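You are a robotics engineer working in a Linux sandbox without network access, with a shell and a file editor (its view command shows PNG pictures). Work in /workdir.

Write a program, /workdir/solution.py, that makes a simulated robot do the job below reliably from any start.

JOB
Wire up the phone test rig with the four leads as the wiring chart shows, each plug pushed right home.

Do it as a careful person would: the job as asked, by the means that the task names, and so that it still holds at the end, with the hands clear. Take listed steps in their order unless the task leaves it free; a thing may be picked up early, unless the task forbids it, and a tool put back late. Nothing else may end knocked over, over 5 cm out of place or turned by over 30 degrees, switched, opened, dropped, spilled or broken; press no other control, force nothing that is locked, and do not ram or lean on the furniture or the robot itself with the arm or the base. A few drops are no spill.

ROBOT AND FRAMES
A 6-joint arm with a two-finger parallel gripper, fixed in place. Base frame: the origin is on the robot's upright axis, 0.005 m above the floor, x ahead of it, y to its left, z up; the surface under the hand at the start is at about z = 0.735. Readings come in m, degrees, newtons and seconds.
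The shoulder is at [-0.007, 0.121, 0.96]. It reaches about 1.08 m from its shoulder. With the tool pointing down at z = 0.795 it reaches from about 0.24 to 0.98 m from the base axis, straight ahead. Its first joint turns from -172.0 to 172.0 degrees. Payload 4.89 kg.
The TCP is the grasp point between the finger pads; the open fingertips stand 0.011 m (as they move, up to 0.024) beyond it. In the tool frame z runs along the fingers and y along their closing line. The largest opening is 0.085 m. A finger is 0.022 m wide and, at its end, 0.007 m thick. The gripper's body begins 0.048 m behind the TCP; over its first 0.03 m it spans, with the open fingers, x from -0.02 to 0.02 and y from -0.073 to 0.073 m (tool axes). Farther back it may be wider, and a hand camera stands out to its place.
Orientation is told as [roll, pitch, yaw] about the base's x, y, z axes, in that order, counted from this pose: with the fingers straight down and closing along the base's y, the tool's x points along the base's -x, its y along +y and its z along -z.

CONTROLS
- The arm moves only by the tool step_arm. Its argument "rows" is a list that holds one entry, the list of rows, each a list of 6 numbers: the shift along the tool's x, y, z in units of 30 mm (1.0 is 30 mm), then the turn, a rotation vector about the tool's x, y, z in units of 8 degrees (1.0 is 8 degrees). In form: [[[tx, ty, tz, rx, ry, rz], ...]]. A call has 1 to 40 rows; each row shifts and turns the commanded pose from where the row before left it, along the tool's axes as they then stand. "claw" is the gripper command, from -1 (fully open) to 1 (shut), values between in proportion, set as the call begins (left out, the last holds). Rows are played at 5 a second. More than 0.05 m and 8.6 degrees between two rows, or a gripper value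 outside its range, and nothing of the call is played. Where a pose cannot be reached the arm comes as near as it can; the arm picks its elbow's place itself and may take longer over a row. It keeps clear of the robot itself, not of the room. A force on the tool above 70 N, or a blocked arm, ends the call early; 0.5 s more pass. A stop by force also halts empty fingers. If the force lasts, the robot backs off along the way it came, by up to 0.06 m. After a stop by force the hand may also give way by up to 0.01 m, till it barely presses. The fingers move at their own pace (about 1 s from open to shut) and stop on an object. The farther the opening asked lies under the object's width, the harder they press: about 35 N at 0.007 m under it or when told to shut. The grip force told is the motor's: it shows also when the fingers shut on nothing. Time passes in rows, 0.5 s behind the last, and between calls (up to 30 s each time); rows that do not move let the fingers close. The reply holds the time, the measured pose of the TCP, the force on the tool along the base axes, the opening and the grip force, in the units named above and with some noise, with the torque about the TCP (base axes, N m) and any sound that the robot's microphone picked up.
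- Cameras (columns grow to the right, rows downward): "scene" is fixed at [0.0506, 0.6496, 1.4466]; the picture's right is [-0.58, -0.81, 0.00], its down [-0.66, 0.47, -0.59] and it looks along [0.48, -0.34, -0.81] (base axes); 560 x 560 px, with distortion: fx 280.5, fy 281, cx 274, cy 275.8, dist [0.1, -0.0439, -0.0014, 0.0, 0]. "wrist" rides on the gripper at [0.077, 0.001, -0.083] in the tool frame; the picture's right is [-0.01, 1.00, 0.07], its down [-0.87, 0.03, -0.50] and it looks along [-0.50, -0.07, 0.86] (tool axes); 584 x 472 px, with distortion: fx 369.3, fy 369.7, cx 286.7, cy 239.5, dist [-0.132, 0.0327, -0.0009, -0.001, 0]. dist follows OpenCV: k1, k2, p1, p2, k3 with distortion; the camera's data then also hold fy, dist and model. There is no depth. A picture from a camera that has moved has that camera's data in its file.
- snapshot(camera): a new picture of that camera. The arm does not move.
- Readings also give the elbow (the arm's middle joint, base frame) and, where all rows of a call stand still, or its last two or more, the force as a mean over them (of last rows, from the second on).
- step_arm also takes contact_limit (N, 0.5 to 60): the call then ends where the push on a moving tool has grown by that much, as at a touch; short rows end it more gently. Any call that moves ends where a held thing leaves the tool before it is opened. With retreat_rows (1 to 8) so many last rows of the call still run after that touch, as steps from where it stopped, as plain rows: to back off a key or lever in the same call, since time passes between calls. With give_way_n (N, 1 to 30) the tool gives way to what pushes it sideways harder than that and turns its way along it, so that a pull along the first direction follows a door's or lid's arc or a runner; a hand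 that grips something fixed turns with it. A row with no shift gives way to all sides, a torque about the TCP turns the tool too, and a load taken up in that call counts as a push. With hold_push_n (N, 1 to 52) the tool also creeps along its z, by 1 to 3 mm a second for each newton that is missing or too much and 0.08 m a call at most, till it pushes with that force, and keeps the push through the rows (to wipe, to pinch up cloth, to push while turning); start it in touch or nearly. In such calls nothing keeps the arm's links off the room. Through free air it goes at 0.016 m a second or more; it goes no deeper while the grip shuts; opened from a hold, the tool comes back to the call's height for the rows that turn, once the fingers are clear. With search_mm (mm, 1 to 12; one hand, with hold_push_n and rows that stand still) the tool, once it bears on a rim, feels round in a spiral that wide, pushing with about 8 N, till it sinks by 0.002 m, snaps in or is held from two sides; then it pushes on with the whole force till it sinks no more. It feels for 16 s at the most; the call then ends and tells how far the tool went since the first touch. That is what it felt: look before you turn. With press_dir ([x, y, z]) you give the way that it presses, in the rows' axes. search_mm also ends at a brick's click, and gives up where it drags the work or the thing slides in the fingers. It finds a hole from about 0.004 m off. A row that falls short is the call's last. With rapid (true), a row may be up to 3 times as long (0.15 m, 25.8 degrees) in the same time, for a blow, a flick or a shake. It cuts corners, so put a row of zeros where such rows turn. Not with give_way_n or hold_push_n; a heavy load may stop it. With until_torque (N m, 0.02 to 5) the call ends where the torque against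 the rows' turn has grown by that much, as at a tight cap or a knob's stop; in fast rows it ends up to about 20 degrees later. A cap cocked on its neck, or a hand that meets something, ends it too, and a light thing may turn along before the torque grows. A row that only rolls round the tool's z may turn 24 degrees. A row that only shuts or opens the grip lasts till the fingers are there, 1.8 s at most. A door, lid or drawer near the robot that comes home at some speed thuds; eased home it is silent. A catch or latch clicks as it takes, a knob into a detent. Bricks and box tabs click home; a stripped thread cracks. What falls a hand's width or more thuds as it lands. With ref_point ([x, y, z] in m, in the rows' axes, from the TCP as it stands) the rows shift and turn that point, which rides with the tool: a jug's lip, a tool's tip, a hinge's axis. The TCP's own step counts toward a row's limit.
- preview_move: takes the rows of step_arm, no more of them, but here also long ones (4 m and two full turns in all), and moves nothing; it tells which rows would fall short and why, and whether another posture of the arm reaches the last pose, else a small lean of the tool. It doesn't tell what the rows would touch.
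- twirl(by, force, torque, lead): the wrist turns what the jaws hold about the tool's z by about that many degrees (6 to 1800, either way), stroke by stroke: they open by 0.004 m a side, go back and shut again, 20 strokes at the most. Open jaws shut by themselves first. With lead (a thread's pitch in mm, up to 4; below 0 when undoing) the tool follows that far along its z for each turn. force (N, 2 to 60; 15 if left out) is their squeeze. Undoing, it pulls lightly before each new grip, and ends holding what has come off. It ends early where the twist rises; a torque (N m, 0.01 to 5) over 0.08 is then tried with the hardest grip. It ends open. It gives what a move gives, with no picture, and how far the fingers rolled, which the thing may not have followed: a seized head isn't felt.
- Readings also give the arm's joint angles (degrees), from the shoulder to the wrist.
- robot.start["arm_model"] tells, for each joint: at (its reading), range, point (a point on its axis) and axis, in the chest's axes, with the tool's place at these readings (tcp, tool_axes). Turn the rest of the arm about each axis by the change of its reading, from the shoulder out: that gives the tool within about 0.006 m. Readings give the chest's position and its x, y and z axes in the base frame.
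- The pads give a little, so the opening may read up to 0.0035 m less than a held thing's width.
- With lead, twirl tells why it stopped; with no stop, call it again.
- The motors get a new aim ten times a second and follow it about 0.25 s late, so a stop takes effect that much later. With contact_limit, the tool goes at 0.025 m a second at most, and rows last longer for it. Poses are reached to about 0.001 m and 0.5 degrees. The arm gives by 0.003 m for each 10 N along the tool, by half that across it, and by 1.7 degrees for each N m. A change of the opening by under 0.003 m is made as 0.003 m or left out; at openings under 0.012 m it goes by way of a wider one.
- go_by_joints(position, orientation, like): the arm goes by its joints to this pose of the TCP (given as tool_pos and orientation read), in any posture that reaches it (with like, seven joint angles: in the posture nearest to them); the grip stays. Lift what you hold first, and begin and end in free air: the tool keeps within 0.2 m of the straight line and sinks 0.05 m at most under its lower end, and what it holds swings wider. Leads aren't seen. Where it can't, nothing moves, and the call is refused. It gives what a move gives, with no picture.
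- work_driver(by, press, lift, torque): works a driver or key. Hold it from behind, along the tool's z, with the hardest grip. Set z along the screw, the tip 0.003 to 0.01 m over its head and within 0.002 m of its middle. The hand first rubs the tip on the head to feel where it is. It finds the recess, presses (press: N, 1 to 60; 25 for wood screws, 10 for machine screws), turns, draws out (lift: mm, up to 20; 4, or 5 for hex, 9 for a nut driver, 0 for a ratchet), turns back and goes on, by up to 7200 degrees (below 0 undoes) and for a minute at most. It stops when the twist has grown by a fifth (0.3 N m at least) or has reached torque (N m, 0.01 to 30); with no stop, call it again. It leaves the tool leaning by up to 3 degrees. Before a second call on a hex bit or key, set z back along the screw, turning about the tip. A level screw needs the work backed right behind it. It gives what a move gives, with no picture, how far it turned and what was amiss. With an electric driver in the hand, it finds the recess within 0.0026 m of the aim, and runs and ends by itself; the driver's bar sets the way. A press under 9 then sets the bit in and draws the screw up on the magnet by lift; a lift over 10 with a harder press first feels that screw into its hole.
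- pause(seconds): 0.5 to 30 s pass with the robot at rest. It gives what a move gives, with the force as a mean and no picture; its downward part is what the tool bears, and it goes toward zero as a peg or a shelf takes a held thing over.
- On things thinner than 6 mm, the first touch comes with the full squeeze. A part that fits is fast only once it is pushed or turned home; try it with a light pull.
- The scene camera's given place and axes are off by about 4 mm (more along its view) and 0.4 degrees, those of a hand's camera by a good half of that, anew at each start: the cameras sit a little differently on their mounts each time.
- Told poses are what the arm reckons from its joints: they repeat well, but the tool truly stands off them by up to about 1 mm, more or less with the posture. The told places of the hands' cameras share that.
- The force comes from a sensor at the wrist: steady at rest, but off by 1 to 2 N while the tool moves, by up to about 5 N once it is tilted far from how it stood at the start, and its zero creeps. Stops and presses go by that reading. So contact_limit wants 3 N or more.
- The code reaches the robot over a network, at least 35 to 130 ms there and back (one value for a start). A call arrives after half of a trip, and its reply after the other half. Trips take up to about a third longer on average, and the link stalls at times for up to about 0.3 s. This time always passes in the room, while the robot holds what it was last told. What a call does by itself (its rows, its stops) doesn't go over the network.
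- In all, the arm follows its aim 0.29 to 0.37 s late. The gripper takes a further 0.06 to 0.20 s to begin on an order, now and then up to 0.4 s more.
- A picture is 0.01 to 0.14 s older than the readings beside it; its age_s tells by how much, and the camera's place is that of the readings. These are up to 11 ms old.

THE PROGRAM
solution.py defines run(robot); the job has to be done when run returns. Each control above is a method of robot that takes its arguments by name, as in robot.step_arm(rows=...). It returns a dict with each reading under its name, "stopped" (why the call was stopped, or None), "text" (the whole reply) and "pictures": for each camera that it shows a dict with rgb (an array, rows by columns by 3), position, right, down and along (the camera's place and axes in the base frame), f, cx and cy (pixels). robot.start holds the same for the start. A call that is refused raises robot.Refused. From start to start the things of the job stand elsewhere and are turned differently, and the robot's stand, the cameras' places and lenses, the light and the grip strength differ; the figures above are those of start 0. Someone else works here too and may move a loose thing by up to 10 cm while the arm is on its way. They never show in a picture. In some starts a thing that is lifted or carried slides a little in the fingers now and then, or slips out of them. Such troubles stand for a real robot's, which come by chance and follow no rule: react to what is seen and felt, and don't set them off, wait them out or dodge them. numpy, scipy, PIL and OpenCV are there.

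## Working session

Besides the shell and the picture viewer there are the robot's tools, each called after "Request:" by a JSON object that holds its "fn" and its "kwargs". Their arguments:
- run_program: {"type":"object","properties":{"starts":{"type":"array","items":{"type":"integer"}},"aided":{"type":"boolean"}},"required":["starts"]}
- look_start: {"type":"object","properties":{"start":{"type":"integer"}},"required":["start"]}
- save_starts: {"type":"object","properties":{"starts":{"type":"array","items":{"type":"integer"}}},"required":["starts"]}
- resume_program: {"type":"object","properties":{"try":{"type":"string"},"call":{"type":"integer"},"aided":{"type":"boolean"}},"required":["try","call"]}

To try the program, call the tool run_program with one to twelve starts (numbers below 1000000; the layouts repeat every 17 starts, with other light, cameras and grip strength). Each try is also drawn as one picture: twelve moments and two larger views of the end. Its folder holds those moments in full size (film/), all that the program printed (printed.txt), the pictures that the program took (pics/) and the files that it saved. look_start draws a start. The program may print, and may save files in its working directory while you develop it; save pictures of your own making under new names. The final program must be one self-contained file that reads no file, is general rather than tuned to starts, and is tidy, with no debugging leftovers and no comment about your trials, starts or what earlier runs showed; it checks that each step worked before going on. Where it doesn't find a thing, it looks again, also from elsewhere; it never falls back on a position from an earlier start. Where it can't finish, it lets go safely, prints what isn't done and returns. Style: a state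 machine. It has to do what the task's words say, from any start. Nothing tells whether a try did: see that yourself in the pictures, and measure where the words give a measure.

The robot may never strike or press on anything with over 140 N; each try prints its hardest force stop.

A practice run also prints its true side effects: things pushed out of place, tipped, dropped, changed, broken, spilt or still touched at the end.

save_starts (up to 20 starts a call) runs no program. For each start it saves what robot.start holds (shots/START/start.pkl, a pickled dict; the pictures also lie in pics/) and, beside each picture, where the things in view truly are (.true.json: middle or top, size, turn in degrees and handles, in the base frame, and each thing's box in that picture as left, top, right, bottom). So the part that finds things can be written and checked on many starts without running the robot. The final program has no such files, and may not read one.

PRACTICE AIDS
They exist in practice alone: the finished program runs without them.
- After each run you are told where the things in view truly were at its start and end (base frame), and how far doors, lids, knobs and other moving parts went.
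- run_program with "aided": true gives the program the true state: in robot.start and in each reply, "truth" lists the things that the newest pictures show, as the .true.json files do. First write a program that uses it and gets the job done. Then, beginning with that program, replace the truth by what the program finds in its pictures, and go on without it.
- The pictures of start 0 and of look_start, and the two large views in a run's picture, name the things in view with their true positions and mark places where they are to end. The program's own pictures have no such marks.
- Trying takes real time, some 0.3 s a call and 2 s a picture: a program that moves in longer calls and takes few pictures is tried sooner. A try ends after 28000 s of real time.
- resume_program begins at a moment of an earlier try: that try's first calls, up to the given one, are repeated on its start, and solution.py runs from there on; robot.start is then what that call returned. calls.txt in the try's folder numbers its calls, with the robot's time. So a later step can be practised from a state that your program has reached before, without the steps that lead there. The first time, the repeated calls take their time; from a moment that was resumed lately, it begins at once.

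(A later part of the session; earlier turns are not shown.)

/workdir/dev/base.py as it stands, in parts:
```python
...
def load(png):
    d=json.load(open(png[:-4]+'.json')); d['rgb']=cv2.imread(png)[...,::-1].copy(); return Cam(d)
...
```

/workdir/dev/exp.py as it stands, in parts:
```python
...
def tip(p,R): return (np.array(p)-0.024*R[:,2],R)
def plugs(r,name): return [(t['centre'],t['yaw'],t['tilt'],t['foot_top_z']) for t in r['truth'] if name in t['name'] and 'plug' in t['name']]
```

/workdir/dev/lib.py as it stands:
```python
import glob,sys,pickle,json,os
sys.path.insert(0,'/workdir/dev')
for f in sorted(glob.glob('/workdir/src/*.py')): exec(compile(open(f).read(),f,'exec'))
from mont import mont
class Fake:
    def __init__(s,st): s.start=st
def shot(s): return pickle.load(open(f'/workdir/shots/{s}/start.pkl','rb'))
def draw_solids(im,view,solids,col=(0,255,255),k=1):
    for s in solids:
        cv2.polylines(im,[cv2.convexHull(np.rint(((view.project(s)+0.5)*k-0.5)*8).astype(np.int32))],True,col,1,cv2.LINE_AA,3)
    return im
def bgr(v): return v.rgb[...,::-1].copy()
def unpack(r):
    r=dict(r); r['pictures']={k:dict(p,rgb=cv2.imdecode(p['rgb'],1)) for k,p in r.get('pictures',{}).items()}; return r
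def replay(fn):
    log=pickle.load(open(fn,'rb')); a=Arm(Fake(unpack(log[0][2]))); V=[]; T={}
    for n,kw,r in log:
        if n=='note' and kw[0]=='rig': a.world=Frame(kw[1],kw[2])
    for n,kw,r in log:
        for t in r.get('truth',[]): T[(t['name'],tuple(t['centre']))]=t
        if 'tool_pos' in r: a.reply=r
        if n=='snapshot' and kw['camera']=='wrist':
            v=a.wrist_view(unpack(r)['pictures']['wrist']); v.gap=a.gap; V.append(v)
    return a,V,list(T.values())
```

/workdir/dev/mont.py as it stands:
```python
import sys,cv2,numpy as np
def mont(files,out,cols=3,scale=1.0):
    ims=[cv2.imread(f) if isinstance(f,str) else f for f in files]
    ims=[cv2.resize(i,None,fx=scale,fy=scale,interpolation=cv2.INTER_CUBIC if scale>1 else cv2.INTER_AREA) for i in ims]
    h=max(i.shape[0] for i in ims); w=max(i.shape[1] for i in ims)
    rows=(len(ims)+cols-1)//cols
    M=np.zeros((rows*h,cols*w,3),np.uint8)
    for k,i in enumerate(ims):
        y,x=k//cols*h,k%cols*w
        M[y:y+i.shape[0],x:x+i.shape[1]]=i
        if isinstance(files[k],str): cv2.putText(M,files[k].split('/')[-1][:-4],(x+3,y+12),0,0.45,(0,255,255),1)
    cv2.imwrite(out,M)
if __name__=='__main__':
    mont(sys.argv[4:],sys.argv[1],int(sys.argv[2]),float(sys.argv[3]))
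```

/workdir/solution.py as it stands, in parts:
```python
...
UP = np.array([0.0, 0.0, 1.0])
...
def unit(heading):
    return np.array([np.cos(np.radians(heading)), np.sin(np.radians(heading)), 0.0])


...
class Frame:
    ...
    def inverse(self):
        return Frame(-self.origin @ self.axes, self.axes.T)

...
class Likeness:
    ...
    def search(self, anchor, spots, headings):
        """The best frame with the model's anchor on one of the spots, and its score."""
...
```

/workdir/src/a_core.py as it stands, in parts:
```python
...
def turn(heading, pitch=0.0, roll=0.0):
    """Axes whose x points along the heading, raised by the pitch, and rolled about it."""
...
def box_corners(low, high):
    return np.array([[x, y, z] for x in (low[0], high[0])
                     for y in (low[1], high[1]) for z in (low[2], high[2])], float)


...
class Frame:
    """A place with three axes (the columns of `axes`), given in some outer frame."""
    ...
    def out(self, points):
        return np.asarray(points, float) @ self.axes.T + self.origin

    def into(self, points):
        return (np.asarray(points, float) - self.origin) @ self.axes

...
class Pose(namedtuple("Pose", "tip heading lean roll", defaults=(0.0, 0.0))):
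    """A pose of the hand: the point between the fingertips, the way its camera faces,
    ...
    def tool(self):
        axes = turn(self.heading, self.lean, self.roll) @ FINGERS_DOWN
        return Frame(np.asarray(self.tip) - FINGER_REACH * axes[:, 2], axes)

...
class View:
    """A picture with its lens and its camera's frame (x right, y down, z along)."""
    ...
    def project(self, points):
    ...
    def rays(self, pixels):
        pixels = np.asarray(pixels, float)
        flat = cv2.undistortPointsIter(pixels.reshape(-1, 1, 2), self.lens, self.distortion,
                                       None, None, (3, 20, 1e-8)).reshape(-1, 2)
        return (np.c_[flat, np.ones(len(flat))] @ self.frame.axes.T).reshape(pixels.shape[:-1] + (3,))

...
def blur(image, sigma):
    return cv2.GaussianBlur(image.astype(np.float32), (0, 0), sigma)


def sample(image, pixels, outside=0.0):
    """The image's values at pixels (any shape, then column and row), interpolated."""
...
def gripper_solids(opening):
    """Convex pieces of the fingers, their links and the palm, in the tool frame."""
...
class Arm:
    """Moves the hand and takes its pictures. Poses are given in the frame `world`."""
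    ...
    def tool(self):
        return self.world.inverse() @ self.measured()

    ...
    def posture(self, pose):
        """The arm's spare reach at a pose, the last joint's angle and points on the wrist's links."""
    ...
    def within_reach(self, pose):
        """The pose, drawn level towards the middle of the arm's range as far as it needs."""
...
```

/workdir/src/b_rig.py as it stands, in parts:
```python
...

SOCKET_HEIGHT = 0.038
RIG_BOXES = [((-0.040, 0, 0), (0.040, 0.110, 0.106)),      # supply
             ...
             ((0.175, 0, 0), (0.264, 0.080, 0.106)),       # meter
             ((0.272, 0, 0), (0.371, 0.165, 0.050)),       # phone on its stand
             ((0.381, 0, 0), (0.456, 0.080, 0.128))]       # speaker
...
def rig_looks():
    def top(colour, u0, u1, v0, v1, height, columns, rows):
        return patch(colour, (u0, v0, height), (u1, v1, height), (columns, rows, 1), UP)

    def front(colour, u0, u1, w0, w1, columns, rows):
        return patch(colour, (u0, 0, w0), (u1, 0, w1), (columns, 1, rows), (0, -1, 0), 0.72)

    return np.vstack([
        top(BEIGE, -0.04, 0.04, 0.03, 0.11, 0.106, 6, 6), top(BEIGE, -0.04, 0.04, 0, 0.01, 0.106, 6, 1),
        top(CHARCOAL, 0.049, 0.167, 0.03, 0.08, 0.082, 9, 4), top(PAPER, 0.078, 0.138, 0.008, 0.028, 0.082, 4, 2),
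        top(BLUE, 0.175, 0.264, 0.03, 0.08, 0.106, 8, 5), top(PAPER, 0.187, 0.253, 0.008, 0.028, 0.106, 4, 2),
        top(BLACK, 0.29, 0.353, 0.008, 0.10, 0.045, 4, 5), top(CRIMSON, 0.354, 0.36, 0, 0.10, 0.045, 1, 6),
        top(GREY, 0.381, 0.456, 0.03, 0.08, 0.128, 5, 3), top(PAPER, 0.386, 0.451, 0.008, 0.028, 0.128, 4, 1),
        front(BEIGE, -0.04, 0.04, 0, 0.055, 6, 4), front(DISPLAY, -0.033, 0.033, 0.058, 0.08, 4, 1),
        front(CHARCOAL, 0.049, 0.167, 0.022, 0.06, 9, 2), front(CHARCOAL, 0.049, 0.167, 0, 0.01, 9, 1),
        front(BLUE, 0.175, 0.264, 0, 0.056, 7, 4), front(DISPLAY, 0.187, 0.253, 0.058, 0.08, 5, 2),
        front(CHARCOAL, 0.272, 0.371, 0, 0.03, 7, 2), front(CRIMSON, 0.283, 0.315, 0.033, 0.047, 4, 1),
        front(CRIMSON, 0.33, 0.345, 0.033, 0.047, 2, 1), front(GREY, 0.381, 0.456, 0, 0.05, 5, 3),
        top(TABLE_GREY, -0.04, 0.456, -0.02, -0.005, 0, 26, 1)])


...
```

View /workdir/v/a.png

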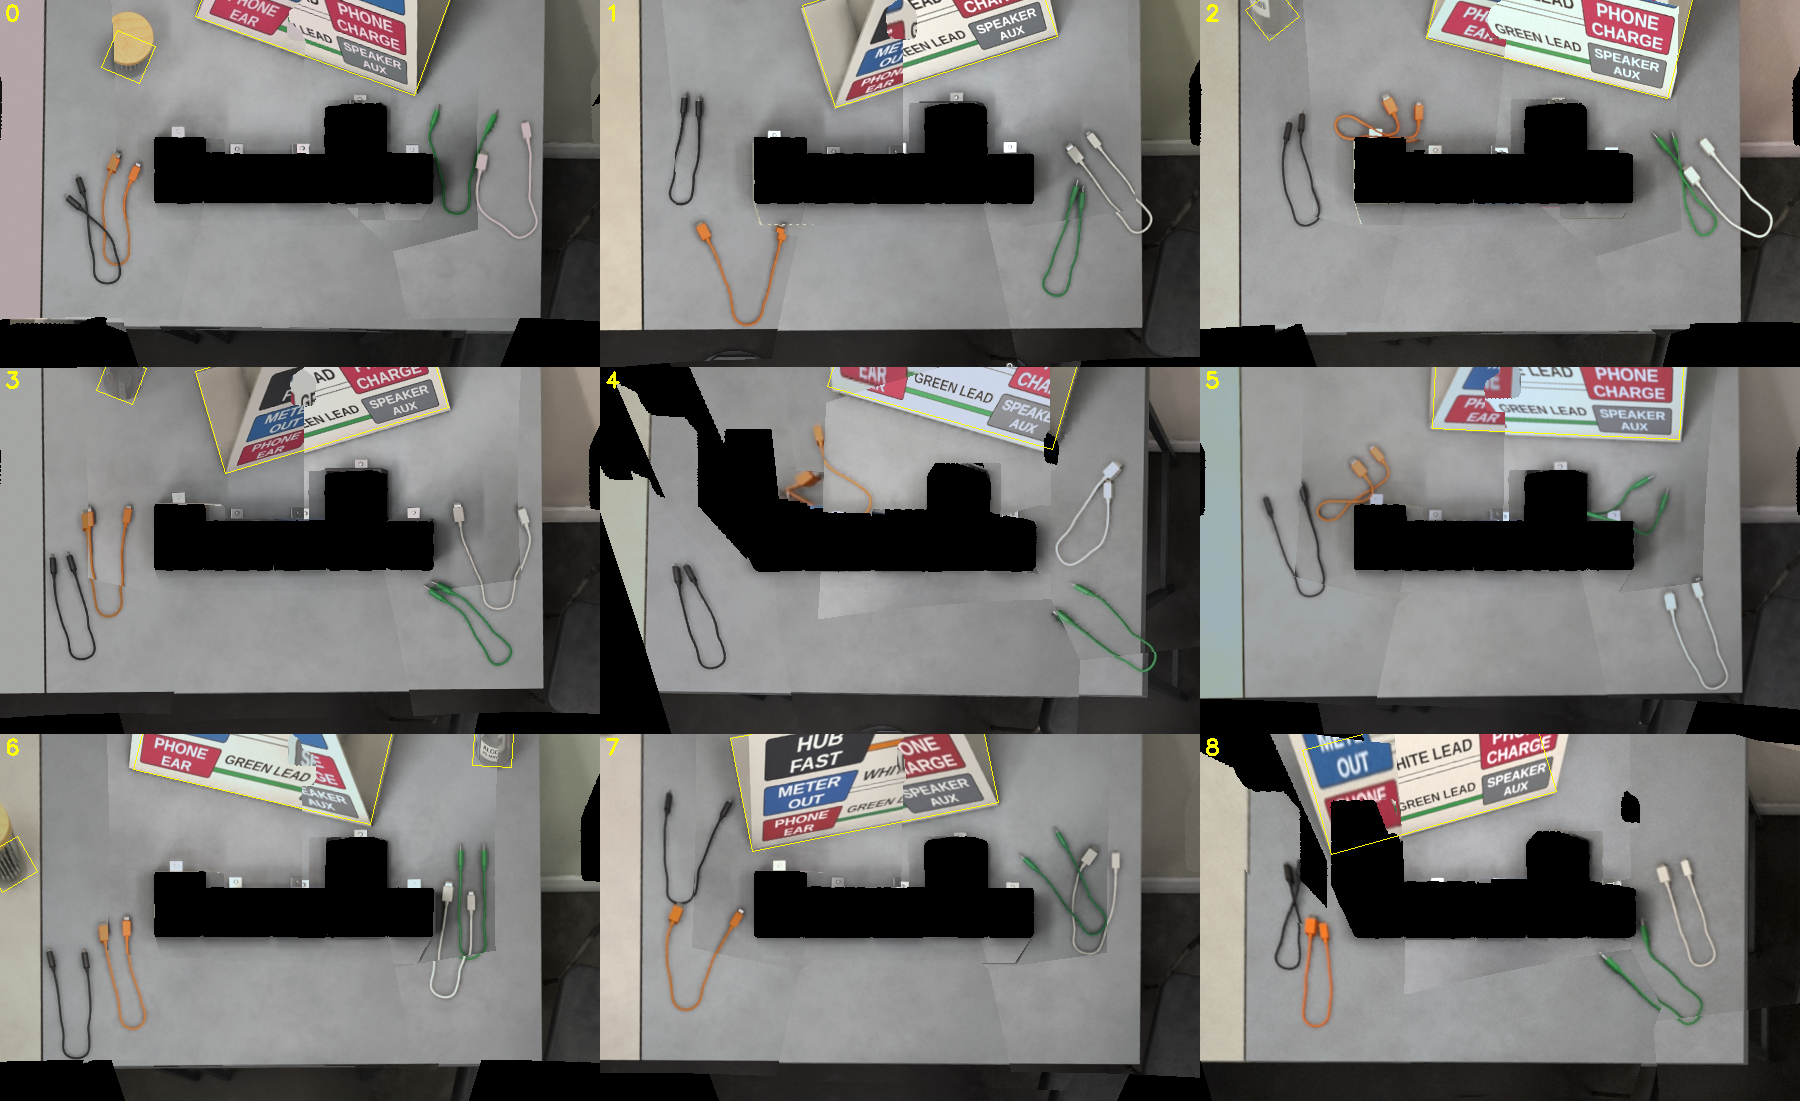

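View /workdir/v/b.png

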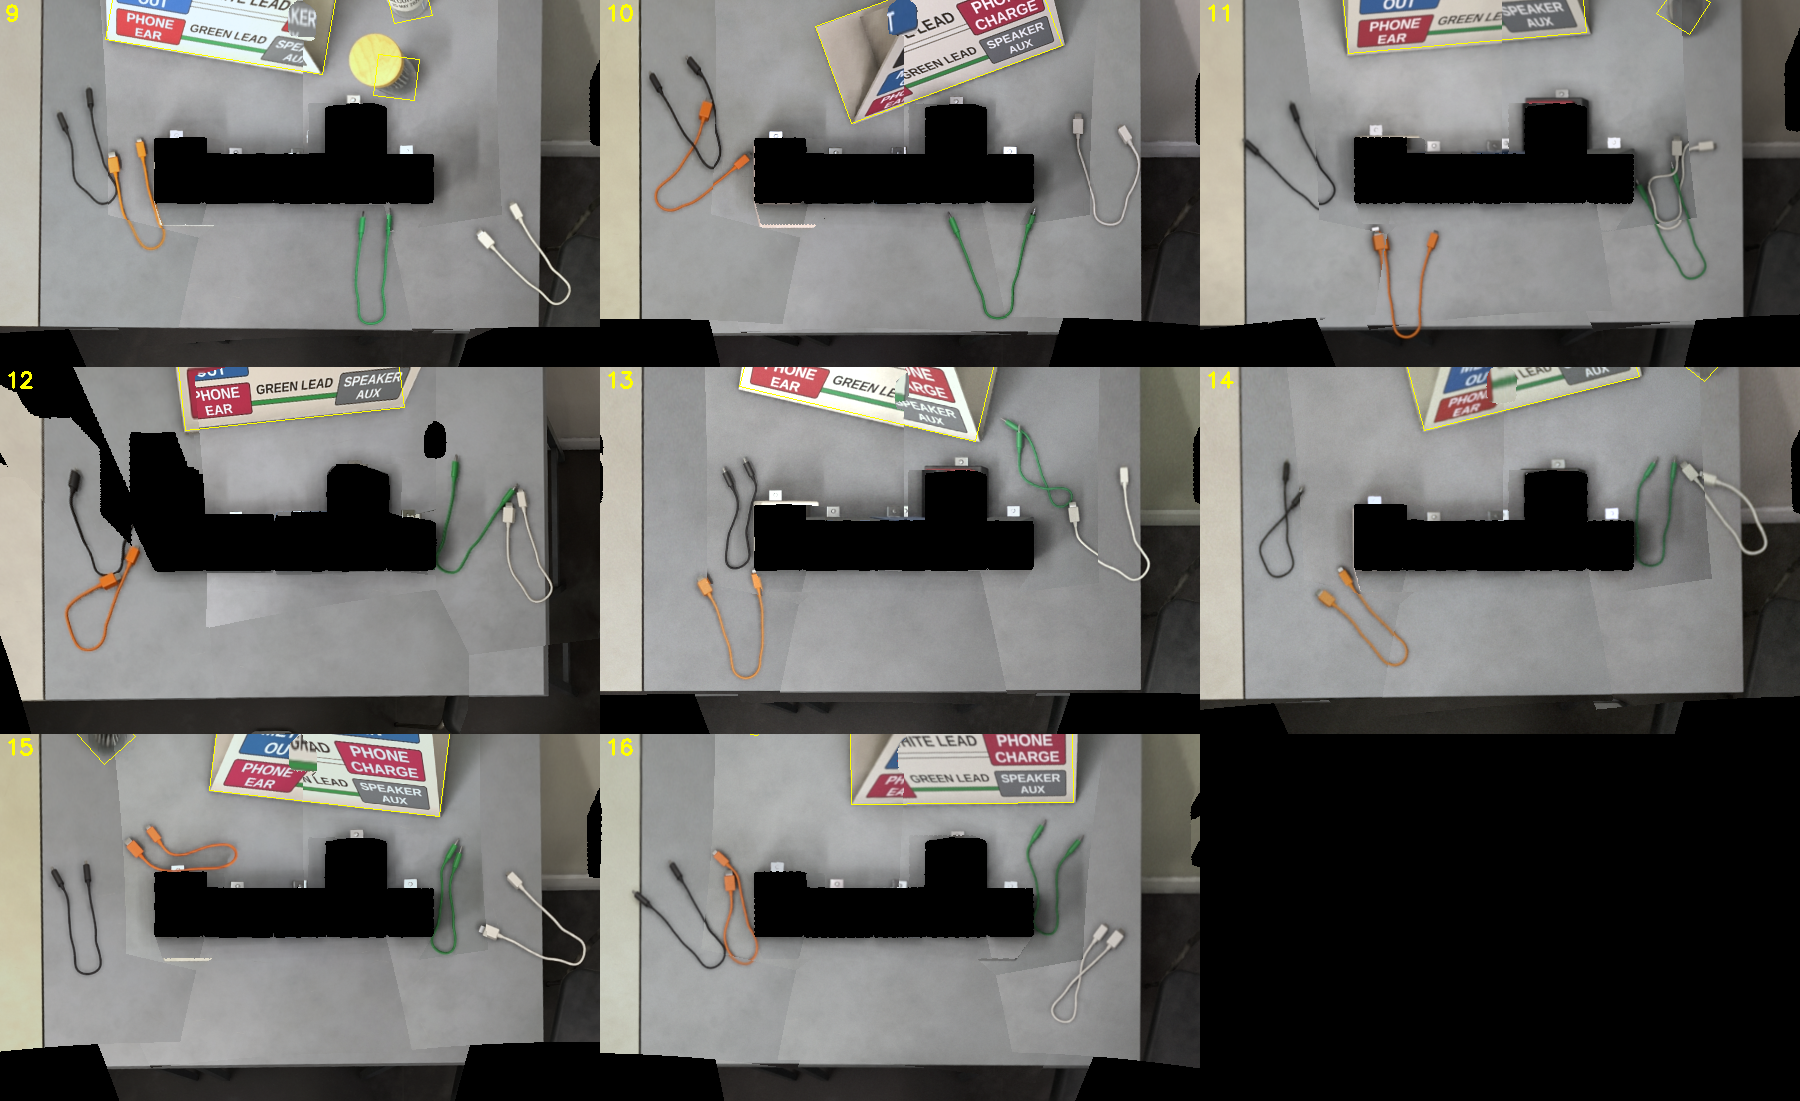

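```bash
cd /workdir
for s in 4 8; do cat runs/005_start$s/printed.txt | cut -c1-300; done; cd dev; python3 -c "
from lib import *
for s in (4,8,10):
  for n,kw,r in pickle.load(open('../data/survey%d.pkl'%s,'rb'))[:10]:
    if 'tool_pos' in r: print(s,r['t'],r['tool_pos'],r['orientation'],r['joint angles'],r['force'],r['stopped'])
"
```

```text
4 0.0 [0.1199, 0.5581, 1.1182] [-0.2, 0.2, -0.1] [70.0, 7.4, 0.0, 85.7, 92.8, 89.9, 70.1] [0.0, 0.0, 0.0] None
4 4.9 [0.3484, 0.2385, 1.0372] [0.1, -8.2, 44.3] [15.9, -23.4, 0.0, 126.0, 109.7, 86.0, -28.2] [0.6, 0.4, 1.1] None
4 6.6 [0.2933, 0.1856, 1.0749] [-0.2, -0.1, 44.8] [11.9, -32.1, 0.0, 122.6, 90.7, 90.1, -32.9] [0.7, 0.0, -0.3] None
4 8.1 [0.2533, 0.2784, 1.0744] [-0.2, 0.2, 44.8] [32.1, -24.9, 0.0, 119.1, 94.1, 90.3, -12.7] [-0.2, 0.1, 0.6] None
4 11.4 [0.5148, 0.3259, 1.075] [-0.4, 0.1, -45.4] [21.8, 7.9, 0.0, 91.5, 99.0, 90.1, 67.2] [-0.3, -0.6, 0.1] None
8 0.0 [0.3891, 0.474, 1.0899] [0.0, 0.0, 0.0] [41.8, 9.8, 0.0, 87.1, 96.9, 90.0, 41.8] [0.0, 0.0, 0.0] None
8 3.7 [0.3715, 0.2348, 1.0512] [-0.1, -8.0, 47.4] [14.0, -21.1, 0.0, 122.5, 108.1, 85.7, -33.1] [0.2, -0.2, -0.5] None
8 5.3 [0.3195, 0.1787, 1.081] [0.0, -0.4, 47.5] [9.2, -29.4, 0.0, 120.5, 91.4, 89.8, -38.3] [-0.1, 0.1, -0.3] None
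8 7.0 [0.2571, 0.3038, 1.0818] [-0.2, -0.1, 47.4] [35.4, -21.3, 0.0, 116.1, 94.9, 90.1, -12.0] [0.2, -0.7, -0.1] None
8 10.2 [0.5171, 0.3643, 1.0814] [0.0, 0.3, -42.7] [25.2, 10.9, 0.0, 86.9, 97.8, 89.7, 67.9] [0.0, 0.3, -0.1] None
10 0.0 [0.5674, 0.3075, 1.1041] [0.0, 0.0, 0.0] [18.2, 11.9, 0.0, 82.5, 94.3, 90.0, 18.2] [0.0, 0.0, 0.0] None
10 5.3 [0.4002, 0.1938, 1.0499] [-0.2, -7.9, 49.6] [6.1, -20.6, 0.0, 122.1, 107.5, 84.7, -43.2] [0.1, 0.8, 0.5] None
10 6.8 [0.3491, 0.1347, 1.0696] [0.0, -0.2, 48.7] [0.0, -28.5, 0.0, 121.8, 93.4, 89.8, -48.7] [0.1, 1.0, 0.0] None
10 9.6 [0.1714, 0.4774, 1.0689] [-0.4, 0.2, 48.7] [61.2, -1.6, 0.0, 102.4, 100.5, 90.4, 12.5] [0.5, 0.6, 0.3] None
10 13.0 [0.4297, 0.5428, 1.0683] [-0.4, 0.2, -41.4] [43.9, 21.4, 0.0, 75.1, 96.1, 89.8, 85.3] [-0.4, 0.2, 0.4] None
```

```bash
cd /workdir/dev; python3 -c "
from lib import *
for s in range(17):
    st=shot(s); a=Arm(Fake(st)); print(s,a.shoulder.round(3),np.round([a.side_offset,a.upper_arm,a.forearm,a.wrist_link,a.hand_length],4))
print(shot(4)['arm_model'])
"
```

```text
0 [0.06 0.   0.96] [0.134  0.425  0.3921 0.1    0.242 ]
1 [ 0.06 -0.    0.96] [0.134  0.425  0.392  0.1    0.2421]
2 [ 0.06 -0.    0.96] [0.134  0.425  0.3919 0.1    0.242 ]
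3 [0.06 0.   0.96] [0.134  0.425  0.3919 0.1    0.242 ]
4 [ 0.06 -0.    0.96] [0.134  0.425  0.392  0.1001 0.2421]
5 [0.06 0.   0.96] [0.134  0.425  0.392  0.1    0.2421]
6 [ 0.06 -0.    0.96] [0.134  0.425  0.392  0.1    0.2421]
7 [ 0.06 -0.    0.96] [0.134  0.425  0.3921 0.1001 0.2421]
8 [0.06 0.   0.96] [0.134 0.425 0.392 0.1   0.242]
9 [ 0.06 -0.    0.96] [0.134  0.425  0.392  0.1001 0.242 ]
10 [ 0.06 -0.    0.96] [0.134  0.425  0.392  0.0999 0.2421]
11 [0.06 0.   0.96] [0.134  0.425  0.392  0.1    0.2421]
12 [0.06 0.   0.96] [0.134 0.425 0.392 0.1   0.242]
13 [0.06 0.   0.96] [0.134 0.425 0.392 0.1   0.242]
14 [ 0.06 -0.    0.96] [0.134  0.425  0.3919 0.1    0.242 ]
15 [ 0.06 -0.    0.96] [0.134  0.425  0.392  0.1    0.2421]
16 [0.06 0.   0.96] [0.134  0.425  0.3919 0.1    0.2421]
{'at': [70.0, 7.39, 0.0, 85.67, 92.82, 89.88, 70.12], 'range': [[-170.0, 170.0], [-95.0, 112.0], [0.0, 0.0], [2.0, 164.0], [-66.0, 273.0], [-170.0, 170.0], [-175.0, 175.0]], 'point': [[0.06, 0.0, 0.0], [-0.0697, 0.0472, 0.0], [-0.0697, 0.0472, 0.0], [0.0721, 0.0538, 0.4215], [0.206, 0.4216, 0.4005], [0.0866, 0.465, 0.4005], [0.1205, 0.5587, 0.3001]], 'axis': [[0.0, 0.0, 1.0], [-0.9397, 0.342, 0.0], [0.0, 0.0, 0.0], [-0.9397, 0.342, 0.0], [0.9397, -0.342, 0.0], [-0.342, -0.9397, 0.0043], [-0.0034, -0.0033, -1.0]], 'slides': [False, False, False, False, False, False, False], 'tcp': [0.12, 0.5582, 0.158], 'tool_axes': [[-1.0, 0.0021, 0.0034], [0.0021, 1.0, -0.0033], [-0.0034, -0.0033, -1.0]]}
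```

```bash
cd /workdir/dev; python3 -c "
from lib import *
for s in (4,8,12):
  L=pickle.load(open('../data/survey%d.pkl'%s,'rb'))
  n,kw,r=L[6]; print(len(kw['rows'][0]),np.round(kw['rows'][0][0],2),r['text'][-260:] if s==4 else '')
  a,V,T=replay('../data/survey%d.pkl'%s); p=Pose((-0.15,-0.1,0.31),90); print(a.posture(p)[:2],a.within_reach(p), a.world.out(p.tip))
  print([v.tool.origin.round(2).tolist() for v in V])
"
```

```text
10 [-0.47  1.2  -0.   -0.    0.    0.  ] rm can: row 3 (row 3: the arm would meet the robot's body; short by 0.014 m and 0.0 degrees)
joints allow a turn about the tool's z of: [180.0, -160.0]
chest position: [-0.0, -0.0002, 0.96]
chest axes: [[1.0, 0.0001, 0.0], [-0.0001, 1.0, 0.0], [0.0, 0.0, 1.0]]
(np.float64(0.2551880872785206), np.float64(22.6831660218521)) Pose(tip=(-0.15, -0.1, 0.31), heading=90, lean=0.0, roll=0.0) [0.13962211 0.53937307 1.05063581]
[[0.21, -0.16, 0.3], [0.21, -0.24, 0.33], [0.12, -0.2, 0.33], [0.27, 0.02, 0.33], [0.72, 0.02, 0.33], [0.84, -0.2, 0.33], [0.65, -0.18, 0.07], [0.61, -0.17, 0.07], [0.54, -0.17, 0.07], [0.49, -0.18, 0.07], [0.49, -0.16, 0.08], [0.41, -0.17, 0.07], [0.34, -0.17, 0.07], [0.32, -0.17, 0.07], [0.28, -0.19, 0.13]]
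10 [-0.47  1.2   0.   -0.    0.   -0.  ] 
(np.float64(0.26147397038138875), np.float64(18.295673361631046)) Pose(tip=(-0.15, -0.1, 0.31), heading=90, lean=0.0, roll=0.0) [0.14867008 0.5245015  1.05692303]
[[0.21, -0.16, 0.3], [0.21, -0.24, 0.33], [0.08, -0.19, 0.33], [0.23, 0.03, 0.33], [0.68, 0.03, 0.33], [0.8, -0.19, 0.33], [0.61, -0.16, 0.07], [0.57, -0.16, 0.07], [0.51, -0.16, 0.07], [0.45, -0.17, 0.07], [0.45, -0.14, 0.08], [0.37, -0.16, 0.07], [0.3, -0.16, 0.07], [0.26, -0.16, 0.07], [0.23, -0.19, 0.12]]
10 [-0.47  1.2   0.   -0.    0.    0.  ] 
(np.float64(0.2649174932339743), np.float64(18.24670119308383)) Pose(tip=(-0.15, -0.1, 0.31), heading=90, lean=0.0, roll=0.0) [0.14258661 0.52096428 1.0574313 ]
[[0.21, -0.17, 0.31], [0.21, -0.24, 0.33], [0.09, -0.19, 0.33], [0.24, 0.03, 0.33], [0.69, 0.03, 0.33], [0.81, -0.19, 0.33], [0.62, -0.17, 0.07], [0.58, -0.16, 0.07], [0.51, -0.16, 0.07], [0.46, -0.17, 0.07], [0.46, -0.15, 0.08], [0.38, -0.16, 0.07], [0.31, -0.16, 0.07], [0.27, -0.17, 0.07], [0.24, -0.19, 0.12]]
```

```bash
cd /workdir
cd dev; python3 -c "
from lib import *
L=pickle.load(open('../data/survey4.pkl','rb'));n,kw,r=L[6]; print({k:v for k,v in r.items() if 'row' in str(v) and k!='text'})"; cd ..
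cat src/*.py > solution.py; cat >> solution.py <<'EOF'
import re
def run(robot):
    a=Arm(robot)
    for lean in (0,20):
      for z in (0.78,0.9,1.02,1.15):
        out=[]
        for az in (20,35,45,55,65,80):
            poses=[a.pose]+[Pose(r*unit(az)+z*UP,45,lean) for r in np.arange(0.62,0.27,-0.01)]
            aims=[p.tool() for p in poses]
            steps=[b.inverse()@c for b,c in zip(aims,aims[1:])]
            rows=[(np.r_[s.origin/0.03,Rotation.from_matrix(s.axes).as_rotvec(degrees=True)/8]).tolist() for s in steps]
            r=robot.preview_move(rows=[rows]); m=re.search(r'rows? (\d+)',r['text'])
            if z==1.15 and az in(20,55) and lean==0: print({k:str(v)[:300] for k,v in r.items() if k!='text'})
            out.append((az,round(0.63-0.01*int(m.group(1)),2) if m else None))
        print(lean,z,out)
EOF
```

```text
{'out of reach, approached as far as the arm can': "row 3 (row 3: the arm would meet the robot's body; short by 0.014 m and 0.0 degrees)"}
```

Request:
{"fn": "run_program", "kwargs": {"starts": [6]}}

```text
start 6: the program ran to its end; ended at 5 s after 48 calls; force stops 0; side effects: none; picture: runs/007_start6/film.png
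truly, at the start (base frame, m): black lead middle [0.228, 0.548, 0.735]; orange lead middle [0.329, 0.518, 0.735]; white lead middle [0.782, 0.149, 0.736]; white wide plug middle [0.853, 0.233, 0.738], turned -52.0 degrees; white slim plug middle [0.871, 0.192, 0.737], turned -45.0 degrees; green lead middle [0.856, 0.174, 0.735]
truly, at the end (base frame, m): black lead middle [0.228, 0.548, 0.735]; orange lead middle [0.329, 0.518, 0.735]; white lead middle [0.782, 0.149, 0.736]; white wide plug middle [0.853, 0.233, 0.738], turned -52.0 degrees; white slim plug middle [0.871, 0.192, 0.737], turned -45.0 degrees; green lead middle [0.856, 0.174, 0.735]
0 0.78 [(20, 0.31), (35, 0.3), (45, 0.29), (55, 0.28), (65, None), (80, None)]
0 0.9 [(20, None), (35, None), (45, None), (55, 0.35), (65, 0.36), (80, 0.34)]
0 1.02 [(20, None), (35, None), (45, None), (55, 0.4), (65, 0.4), (80, 0.38)]
{'stopped': 'None', 'every row is in reach': '', 'pictures': '{}'}
{'stopped': 'None', 'would fall short': "row 23, 24, 25, 26, 27, 28, 29, 30, 31, 32, 33, 34, 35 (row 23: the arm would meet the robot's body; short by 0.011 m and 0.0 degrees; no clear posture reaches the last pose from here; it does with the tool turned by [0.0, 15.0, 0.0] degrees about the base axes)", 'pictures': '{}'}
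0 1.15 [(20, None), (35, None), (45, None), (55, 0.4), (65, 0.41), (80, 0.39)]
20 0.78 [(20, 0.4), (35, 0.41), (45, 0.4), (55, 0.39), (65, 0.36), (80, 0.33)]
20 0.9 [(20, 0.31), (35, 0.31), (45, 0.31), (55, 0.4), (65, 0.4), (80, 0.38)]
20 1.02 [(20, None), (35, None), (45, None), (55, 0.47), (65, 0.46), (80, 0.45)]
20 1.15 [(20, None), (35, None), (45, None), (55, 0.49), (65, 0.49), (80, 0.62)]
```

```bash
cd /workdir
cat > dev/t_sock.py <<'EOF'
from lib import *
US=[0,.069,.107,.145,.197,.241,.322,.349,.418]; ims=[]
for s in (0,1,5,7,10,14):
    a,V,T=replay('data/survey%d.pkl'%s)
    for u0,k in zip(US,(13,13,12,11,9,9,7,6,6)):
        g=np.arange(-0.012,0.012,0.00015); u,w=np.meshgrid(g,-g); P=np.stack([u+u0,0*u,w+0.038],-1)
        m=V[k].project(P).astype(np.float32); im=cv2.remap(bgr(V[k]),m,None,cv2.INTER_CUBIC); im[0]=255; im[:,0]=255; ims.append(im)
mont(ims,'v/a.png',9,1)
EOF
python3 dev/t_sock.py
```

```text
(no output)
```

View /workdir/v/a.png

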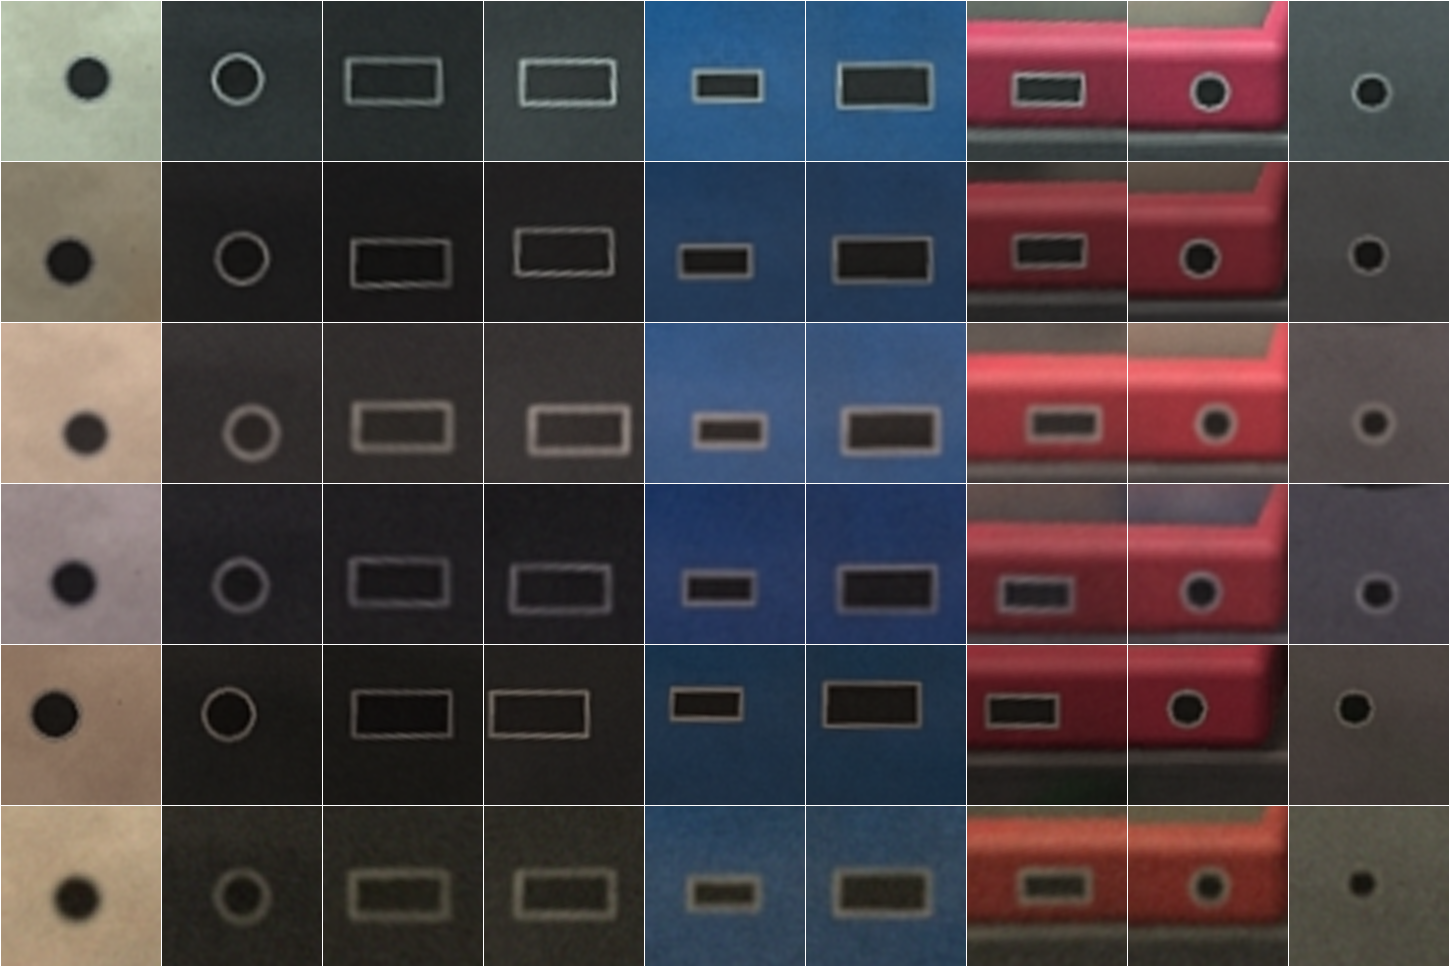

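```bash
cd /workdir; cat > src/c_sockets.py <<'EOF'
# ---------------------------------------------------------------- plugs and sockets

Kind = namedtuple("Kind", "name round width thickness pin_length pin_width pin_thickness")
BARREL = Kind("barrel", True, 0.012, 0.012, 0.010, 0.0055, 0.0055)
WIDE = Kind("wide", False, 0.018, 0.011, 0.009, 0.012, 0.0045)
SLIM = Kind("slim", False, 0.014, 0.009, 0.0065, 0.0083, 0.0026)
JACK = Kind("jack", True, 0.010, 0.010, 0.014, 0.0035, 0.0035)
BODY_HALF = 0.013          # a plug's frame lies in the middle of its body, x towards the pin
SLEEVE_LENGTH = 0.010

Socket = namedtuple("Socket", "name u kind face_brightness")
SOCKETS = {socket.name: socket for socket in (
    Socket("SUPPLY OUT", 0.0, BARREL, 1.0), Socket("HUB IN", 0.069, BARREL, 0.1),
    Socket("HUB SLOW", 0.107, WIDE, 0.1), Socket("HUB FAST", 0.145, WIDE, 0.1),
    Socket("METER IN", 0.197, SLIM, 0.55), Socket("METER OUT", 0.241, WIDE, 0.55),
    Socket("PHONE CHARGE", 0.322, SLIM, 0.55), Socket("PHONE EAR", 0.349, JACK, 0.55),
    Socket("SPEAKER AUX", 0.418, JACK, 0.55))}


def peak_of(scores):
    """The row and column of a score map's top, between the cells, and its height."""
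    row, column = np.unravel_index(np.argmax(scores[1:-1, 1:-1]), np.subtract(scores.shape, 2))
    near = scores[row:row + 3, column:column + 3]
    shifts = [np.clip((a - c) / min(2 * (a - 2 * b + c), -1e-9), -1, 1) for a, b, c in (near[:, 1], near[1])]
    return row + 1 + shifts[0], column + 1 + shifts[1], near[1, 1]


def spot_socket(view, socket, expected, search):
    """The pixel of a socket's middle (a dark hole in a bright rim), or None."""
    cell = 0.00025
    half = np.array([socket.kind.pin_width, socket.kind.pin_thickness]) / 2 + 0.0007

    def grid(extent):
        counts = np.ceil(extent / cell).astype(int)
        return np.stack(np.meshgrid(*(np.arange(-n, n + 1) * cell for n in counts)), -1)

    flat = grid(half + 0.0022)
    beyond = np.linalg.norm(flat, axis=-1) - half[0] if socket.kind.round else (np.abs(flat) - half).max(-1)
    template = blur(np.interp(beyond, [-cell / 2, cell / 2, 0.0007, 0.0009], [0, 1, 1, socket.face_brightness]), 1.3)
    offsets = grid(half + 0.0022 + search)
    pixels = view.project(expected + offsets @ np.array([[1.0, 0, 0], [0, 0, 1.0]]))
    scores = cv2.matchTemplate(sample(view.rgb.mean(-1), pixels), template, cv2.TM_CCOEFF_NORMED)
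    row, column, score = peak_of(scores)
    shift = (np.array([column, row]) - (np.array(scores.shape[::-1]) - 1) / 2) * cell
    place = expected + [shift[0], 0, shift[1]]
    in_sight = sample(view.clear, view.project(place + box_corners((-half[0], 0, -half[1]), (half[0], 0, half[1]))))
    return view.project(place) if score > 0.72 and in_sight.min() > 0.9 else None


def small_move(numbers):
    return Frame(numbers[:3], Rotation.from_rotvec(numbers[3:6], degrees=True).as_matrix())


def fit_sockets(views):
    """Fits the rig's frame, the camera's mounting error and each socket's place to the views.

    Returns those three (the sockets only where seen twice), or None if they don't agree.
    """
    names = list(SOCKETS)
    nominal = np.array([[SOCKETS[name].u, 0, SOCKET_HEIGHT] for name in names])
    sights = [(view, index, spot_socket(view, SOCKETS[name], nominal[index], 0.011))
              for view in views for index, name in enumerate(names)
              if abs(view.frame.origin[0] - nominal[index, 0]) < 0.16]
    sights = [(view, index, view.rays(pixel) @ view.frame.axes) for view, index, pixel in sights if pixel is not None]
    if len({index for _, index, _ in sights}) < 5:
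        return None
    spread = np.r_[[0.02] * 3, 0.1, 0.1, 5.0, [0.002] * 3, [0.25] * 3, [0.002, 0.0005, 0.0005] * len(names)]

    def unpack(x):
        x = x * spread
        return small_move(x[:6]), small_move(x[6:12]), nominal + x[12:].reshape(-1, 3)

    def misses(x):
        rig, mount_error, places = unpack(x)
        local = np.array([(view.frame @ mount_error).into(rig.out(places[index])) for view, index, _ in sights])
        return local[:, :2] - np.array([ray[:2] for _, _, ray in sights]) * local[:, 2:]

    x = optimize.least_squares(lambda x: np.r_[misses(x).ravel() / 0.00015, x], np.zeros(len(spread)),
                               loss="soft_l1", f_scale=3.0, max_nfev=25).x
    good = np.linalg.norm(misses(x), axis=1) < 0.001
    if good.mean() < 0.75:
        return None
    counts = np.bincount([index for (_, index, _), ok in zip(sights, good) if ok], minlength=len(names))
    rig, mount_error, places = unpack(x)
    return rig, mount_error, {name: places[index] for index, name in enumerate(names) if counts[index] >= 2}


EOF
cat > dev/t_ba.py <<'EOF'
from lib import *
import time
np.set_printoptions(linewidth=200,suppress=True)
ims=[];U=[]
for s in range(17):
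    if s in (4,8,12): continue
    a,V,T=replay('data/survey%d.pkl'%s); t=time.time()
    rig,me,S=fit_sockets(V[6:14]); W=a.world@rig
    z=np.median([t_['foot_top_z'][0] for t_ in T if 'foot_top_z' in t_])
    print(s,round(time.time()-t,1),'dz',round((W.origin[2]-z)*1000,1),'pr',np.round([W.pitch,W.roll],2),'me',(me.origin*1000).round(1),Rotation.from_matrix(me.axes).as_rotvec(degrees=True).round(2),len(S))
    if len(S)==9: U.append([p-S['SUPPLY OUT']*[1,0,0] for p in S.values()])
    v=V[14]; k=4; im=cv2.resize(bgr(v),None,fx=k,fy=k,interpolation=cv2.INTER_CUBIC); G=[v.tool.out(g) for g in np.array(gripper_solids(v.gap),object)[[0,6]]]
    draw_solids(im,v,G,(0,0,255),k); v.frame=v.frame@me; draw_solids(im,v,G,(0,255,0),k)
    x,y=(v.project(v.tool.out([0.011,0,0.024]))*k).astype(int); ims.append(im[y-40:y+100,x-190:x+190])
print((np.mean(U,0)*1000).round(1).T,(np.std(U,0)*1000).round(2).T,sep='\n')
mont(ims,'v/a.png',4,1)
EOF
python3 dev/t_ba.py
```

```text
0 0.3 dz 2.7 pr [-0.01 -0.  ] me [-0.9  2.3 -2.1] [-0.03  0.17  0.2 ] 9
1 0.3 dz 2.5 pr [-0.03  0.  ] me [2.9 1.5 4.4] [0.02 0.04 0.28] 9
2 0.3 dz 2.0 pr [-0.01  0.  ] me [-2.9  1.9  0.6] [-0.25 -0.04  0.28] 9
3 0.3 dz 3.0 pr [ 0.01 -0.  ] me [ 1.3 -0.9  2.7] [ 0.12 -0.45 -0.05] 8
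5 0.3 dz 1.9 pr [ 0.04 -0.  ] me [0.2 3.2 1.5] [-0.03 -0.38 -0.04] 9
6 0.4 dz 2.0 pr [ 0.02 -0.  ] me [-1.7  2.2  4.2] [-0.24 -0.11  0.06] 9
7 0.3 dz 1.8 pr [-0.03 -0.  ] me [-1.9 -0.5  3.5] [ 0.18 -0.04  0.  ] 9
9 0.3 dz 1.9 pr [0. 0.] me [ 1.8 -0.9  0.7] [ 0.15  0.16 -0.03] 9
10 0.3 dz 0.3 pr [-0.02  0.  ] me [-0.7  3.  -2.1] [-0.07  0.14 -0.13] 9
11 0.3 dz 1.0 pr [ 0.04 -0.  ] me [ 1.4 -1.   4.3] [-0.09  0.09 -0.12] 7
13 0.3 dz 1.0 pr [ 0.01 -0.  ] me [ 0.3  0.2 -0.4] [-0.16 -0.03 -0.12] 4
14 0.3 dz 2.4 pr [-0.02  0.  ] me [-0.8  3.4 -1.1] [-0.16  0.16  0.03] 8
15 0.3 dz 2.2 pr [-0.01  0.  ] me [ 1.2  1.9 -2.1] [-0.06  0.01  0.11] 9
16 0.3 dz 3.3 pr [0.02 0.  ] me [-2.3  1.2  2.8] [0.03 0.12 0.03] 9
[[  0.   69.  107.1 145.  197.  241.1 322.1 349.1 418.1]
 [  0.    0.   -0.   -0.1  -0.    0.    0.   -0.    0. ]
 [ 38.   38.   38.   38.   38.   38.   38.   38.   38. ]]
[[0.   0.1  0.15 0.16 0.18 0.2  0.23 0.23 0.31]
 [0.04 0.12 0.05 0.13 0.11 0.13 0.09 0.09 0.07]
 [0.07 0.07 0.06 0.09 0.08 0.11 0.07 0.07 0.1 ]]
```

View /workdir/v/a.png

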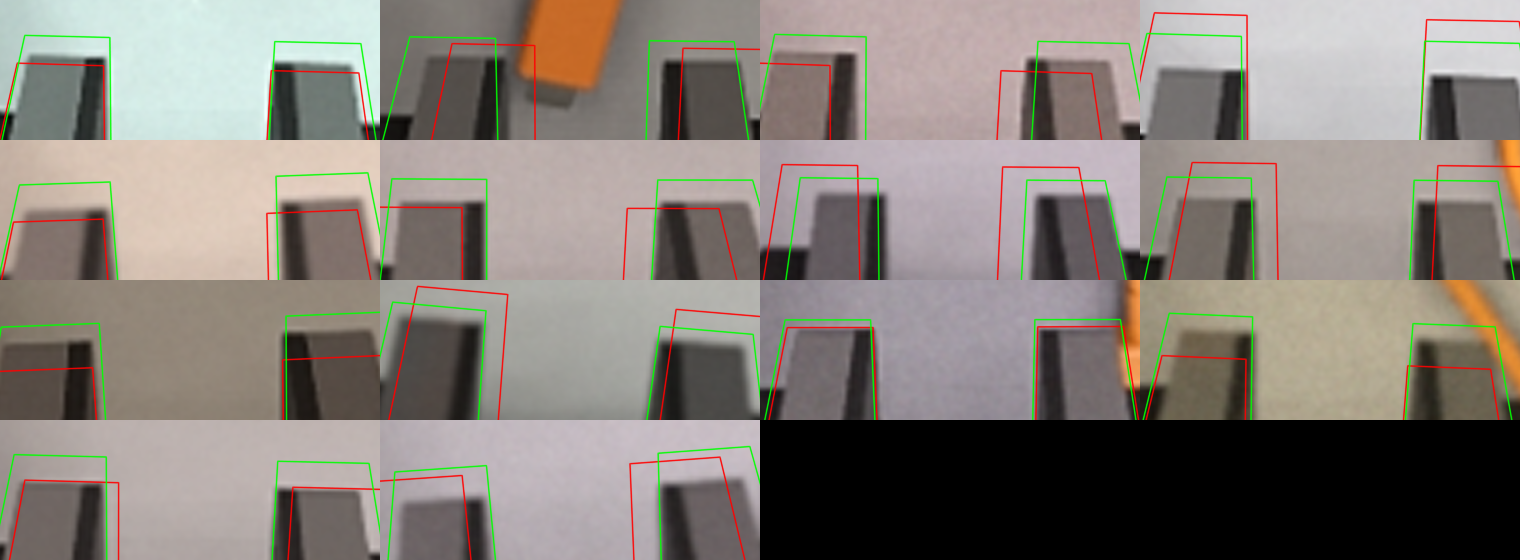

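```bash
cd /workdir
python3 - <<'EOF'
import re
p='/workdir/src/b_rig.py'; s=open(p).read()
s=s.replace('SOCKET_HEIGHT = 0.038','SOCKET_HEIGHT = 0.040').replace('0.106','0.108').replace('0.082','0.084').replace('0.128','0.130').replace('0.10, 0.045','0.10, 0.047').replace('0.165, 0.050','0.165, 0.052').replace('0.058, 0.08,','0.06, 0.082,')
open(p,'w').write(s)
EOF
cat >> dev/lib.py <<'EOF'
def calibrated(s):
    a,V,T=replay('/workdir/data/survey%d.pkl'%s)
    for _ in range(2):
        rig,me,S=fit_sockets(V[6:14]); a.world=a.world@rig; a.mount_error=a.mount_error@me
        for v in V: v.frame=rig.inverse()@v.frame@me; v.tool=rig.inverse()@v.tool
    return a,V,T
GOOD=[s for s in range(17) if s not in (4,8,12)]
EOF
cat > dev/t_ch.py <<'EOF'
from lib import *
ims=[]
for s,c in ((0,'scene'),(26,'scene'),(21,'scene'),(8,'wrist')):
    a,V,T=replay('data/survey%d.pkl'%(s%17)); t=[t for t in T if 'chart' in t['name']][0]
    F=Frame(t['centre'],turn(t['yaw'])); W,D,H=t['size']; v=View(shot(s)['pictures'][c])
    x,y=np.meshgrid(np.linspace(-.55,.55,551),np.linspace(1.05,-.05,441))
    P=F.out(np.stack([x*W,-D/2+y*D*0.96,-H/2+y*H],-1))
    im=cv2.remap(bgr(v),v.project(P).astype(np.float32),None,cv2.INTER_CUBIC)
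    for k in range(11): cv2.line(im,(25+50*k,0),(25+50*k,12),(0,0,255)); cv2.line(im,(0,20+40*k),(22,20+40*k),(0,0,255))
    cv2.rectangle(im,(25,20),(525,420),(0,0,255)); ims.append(im)
mont(ims,'v/a.png',2,1)
EOF
python3 dev/t_ch.py
```

```text
(no output)
```

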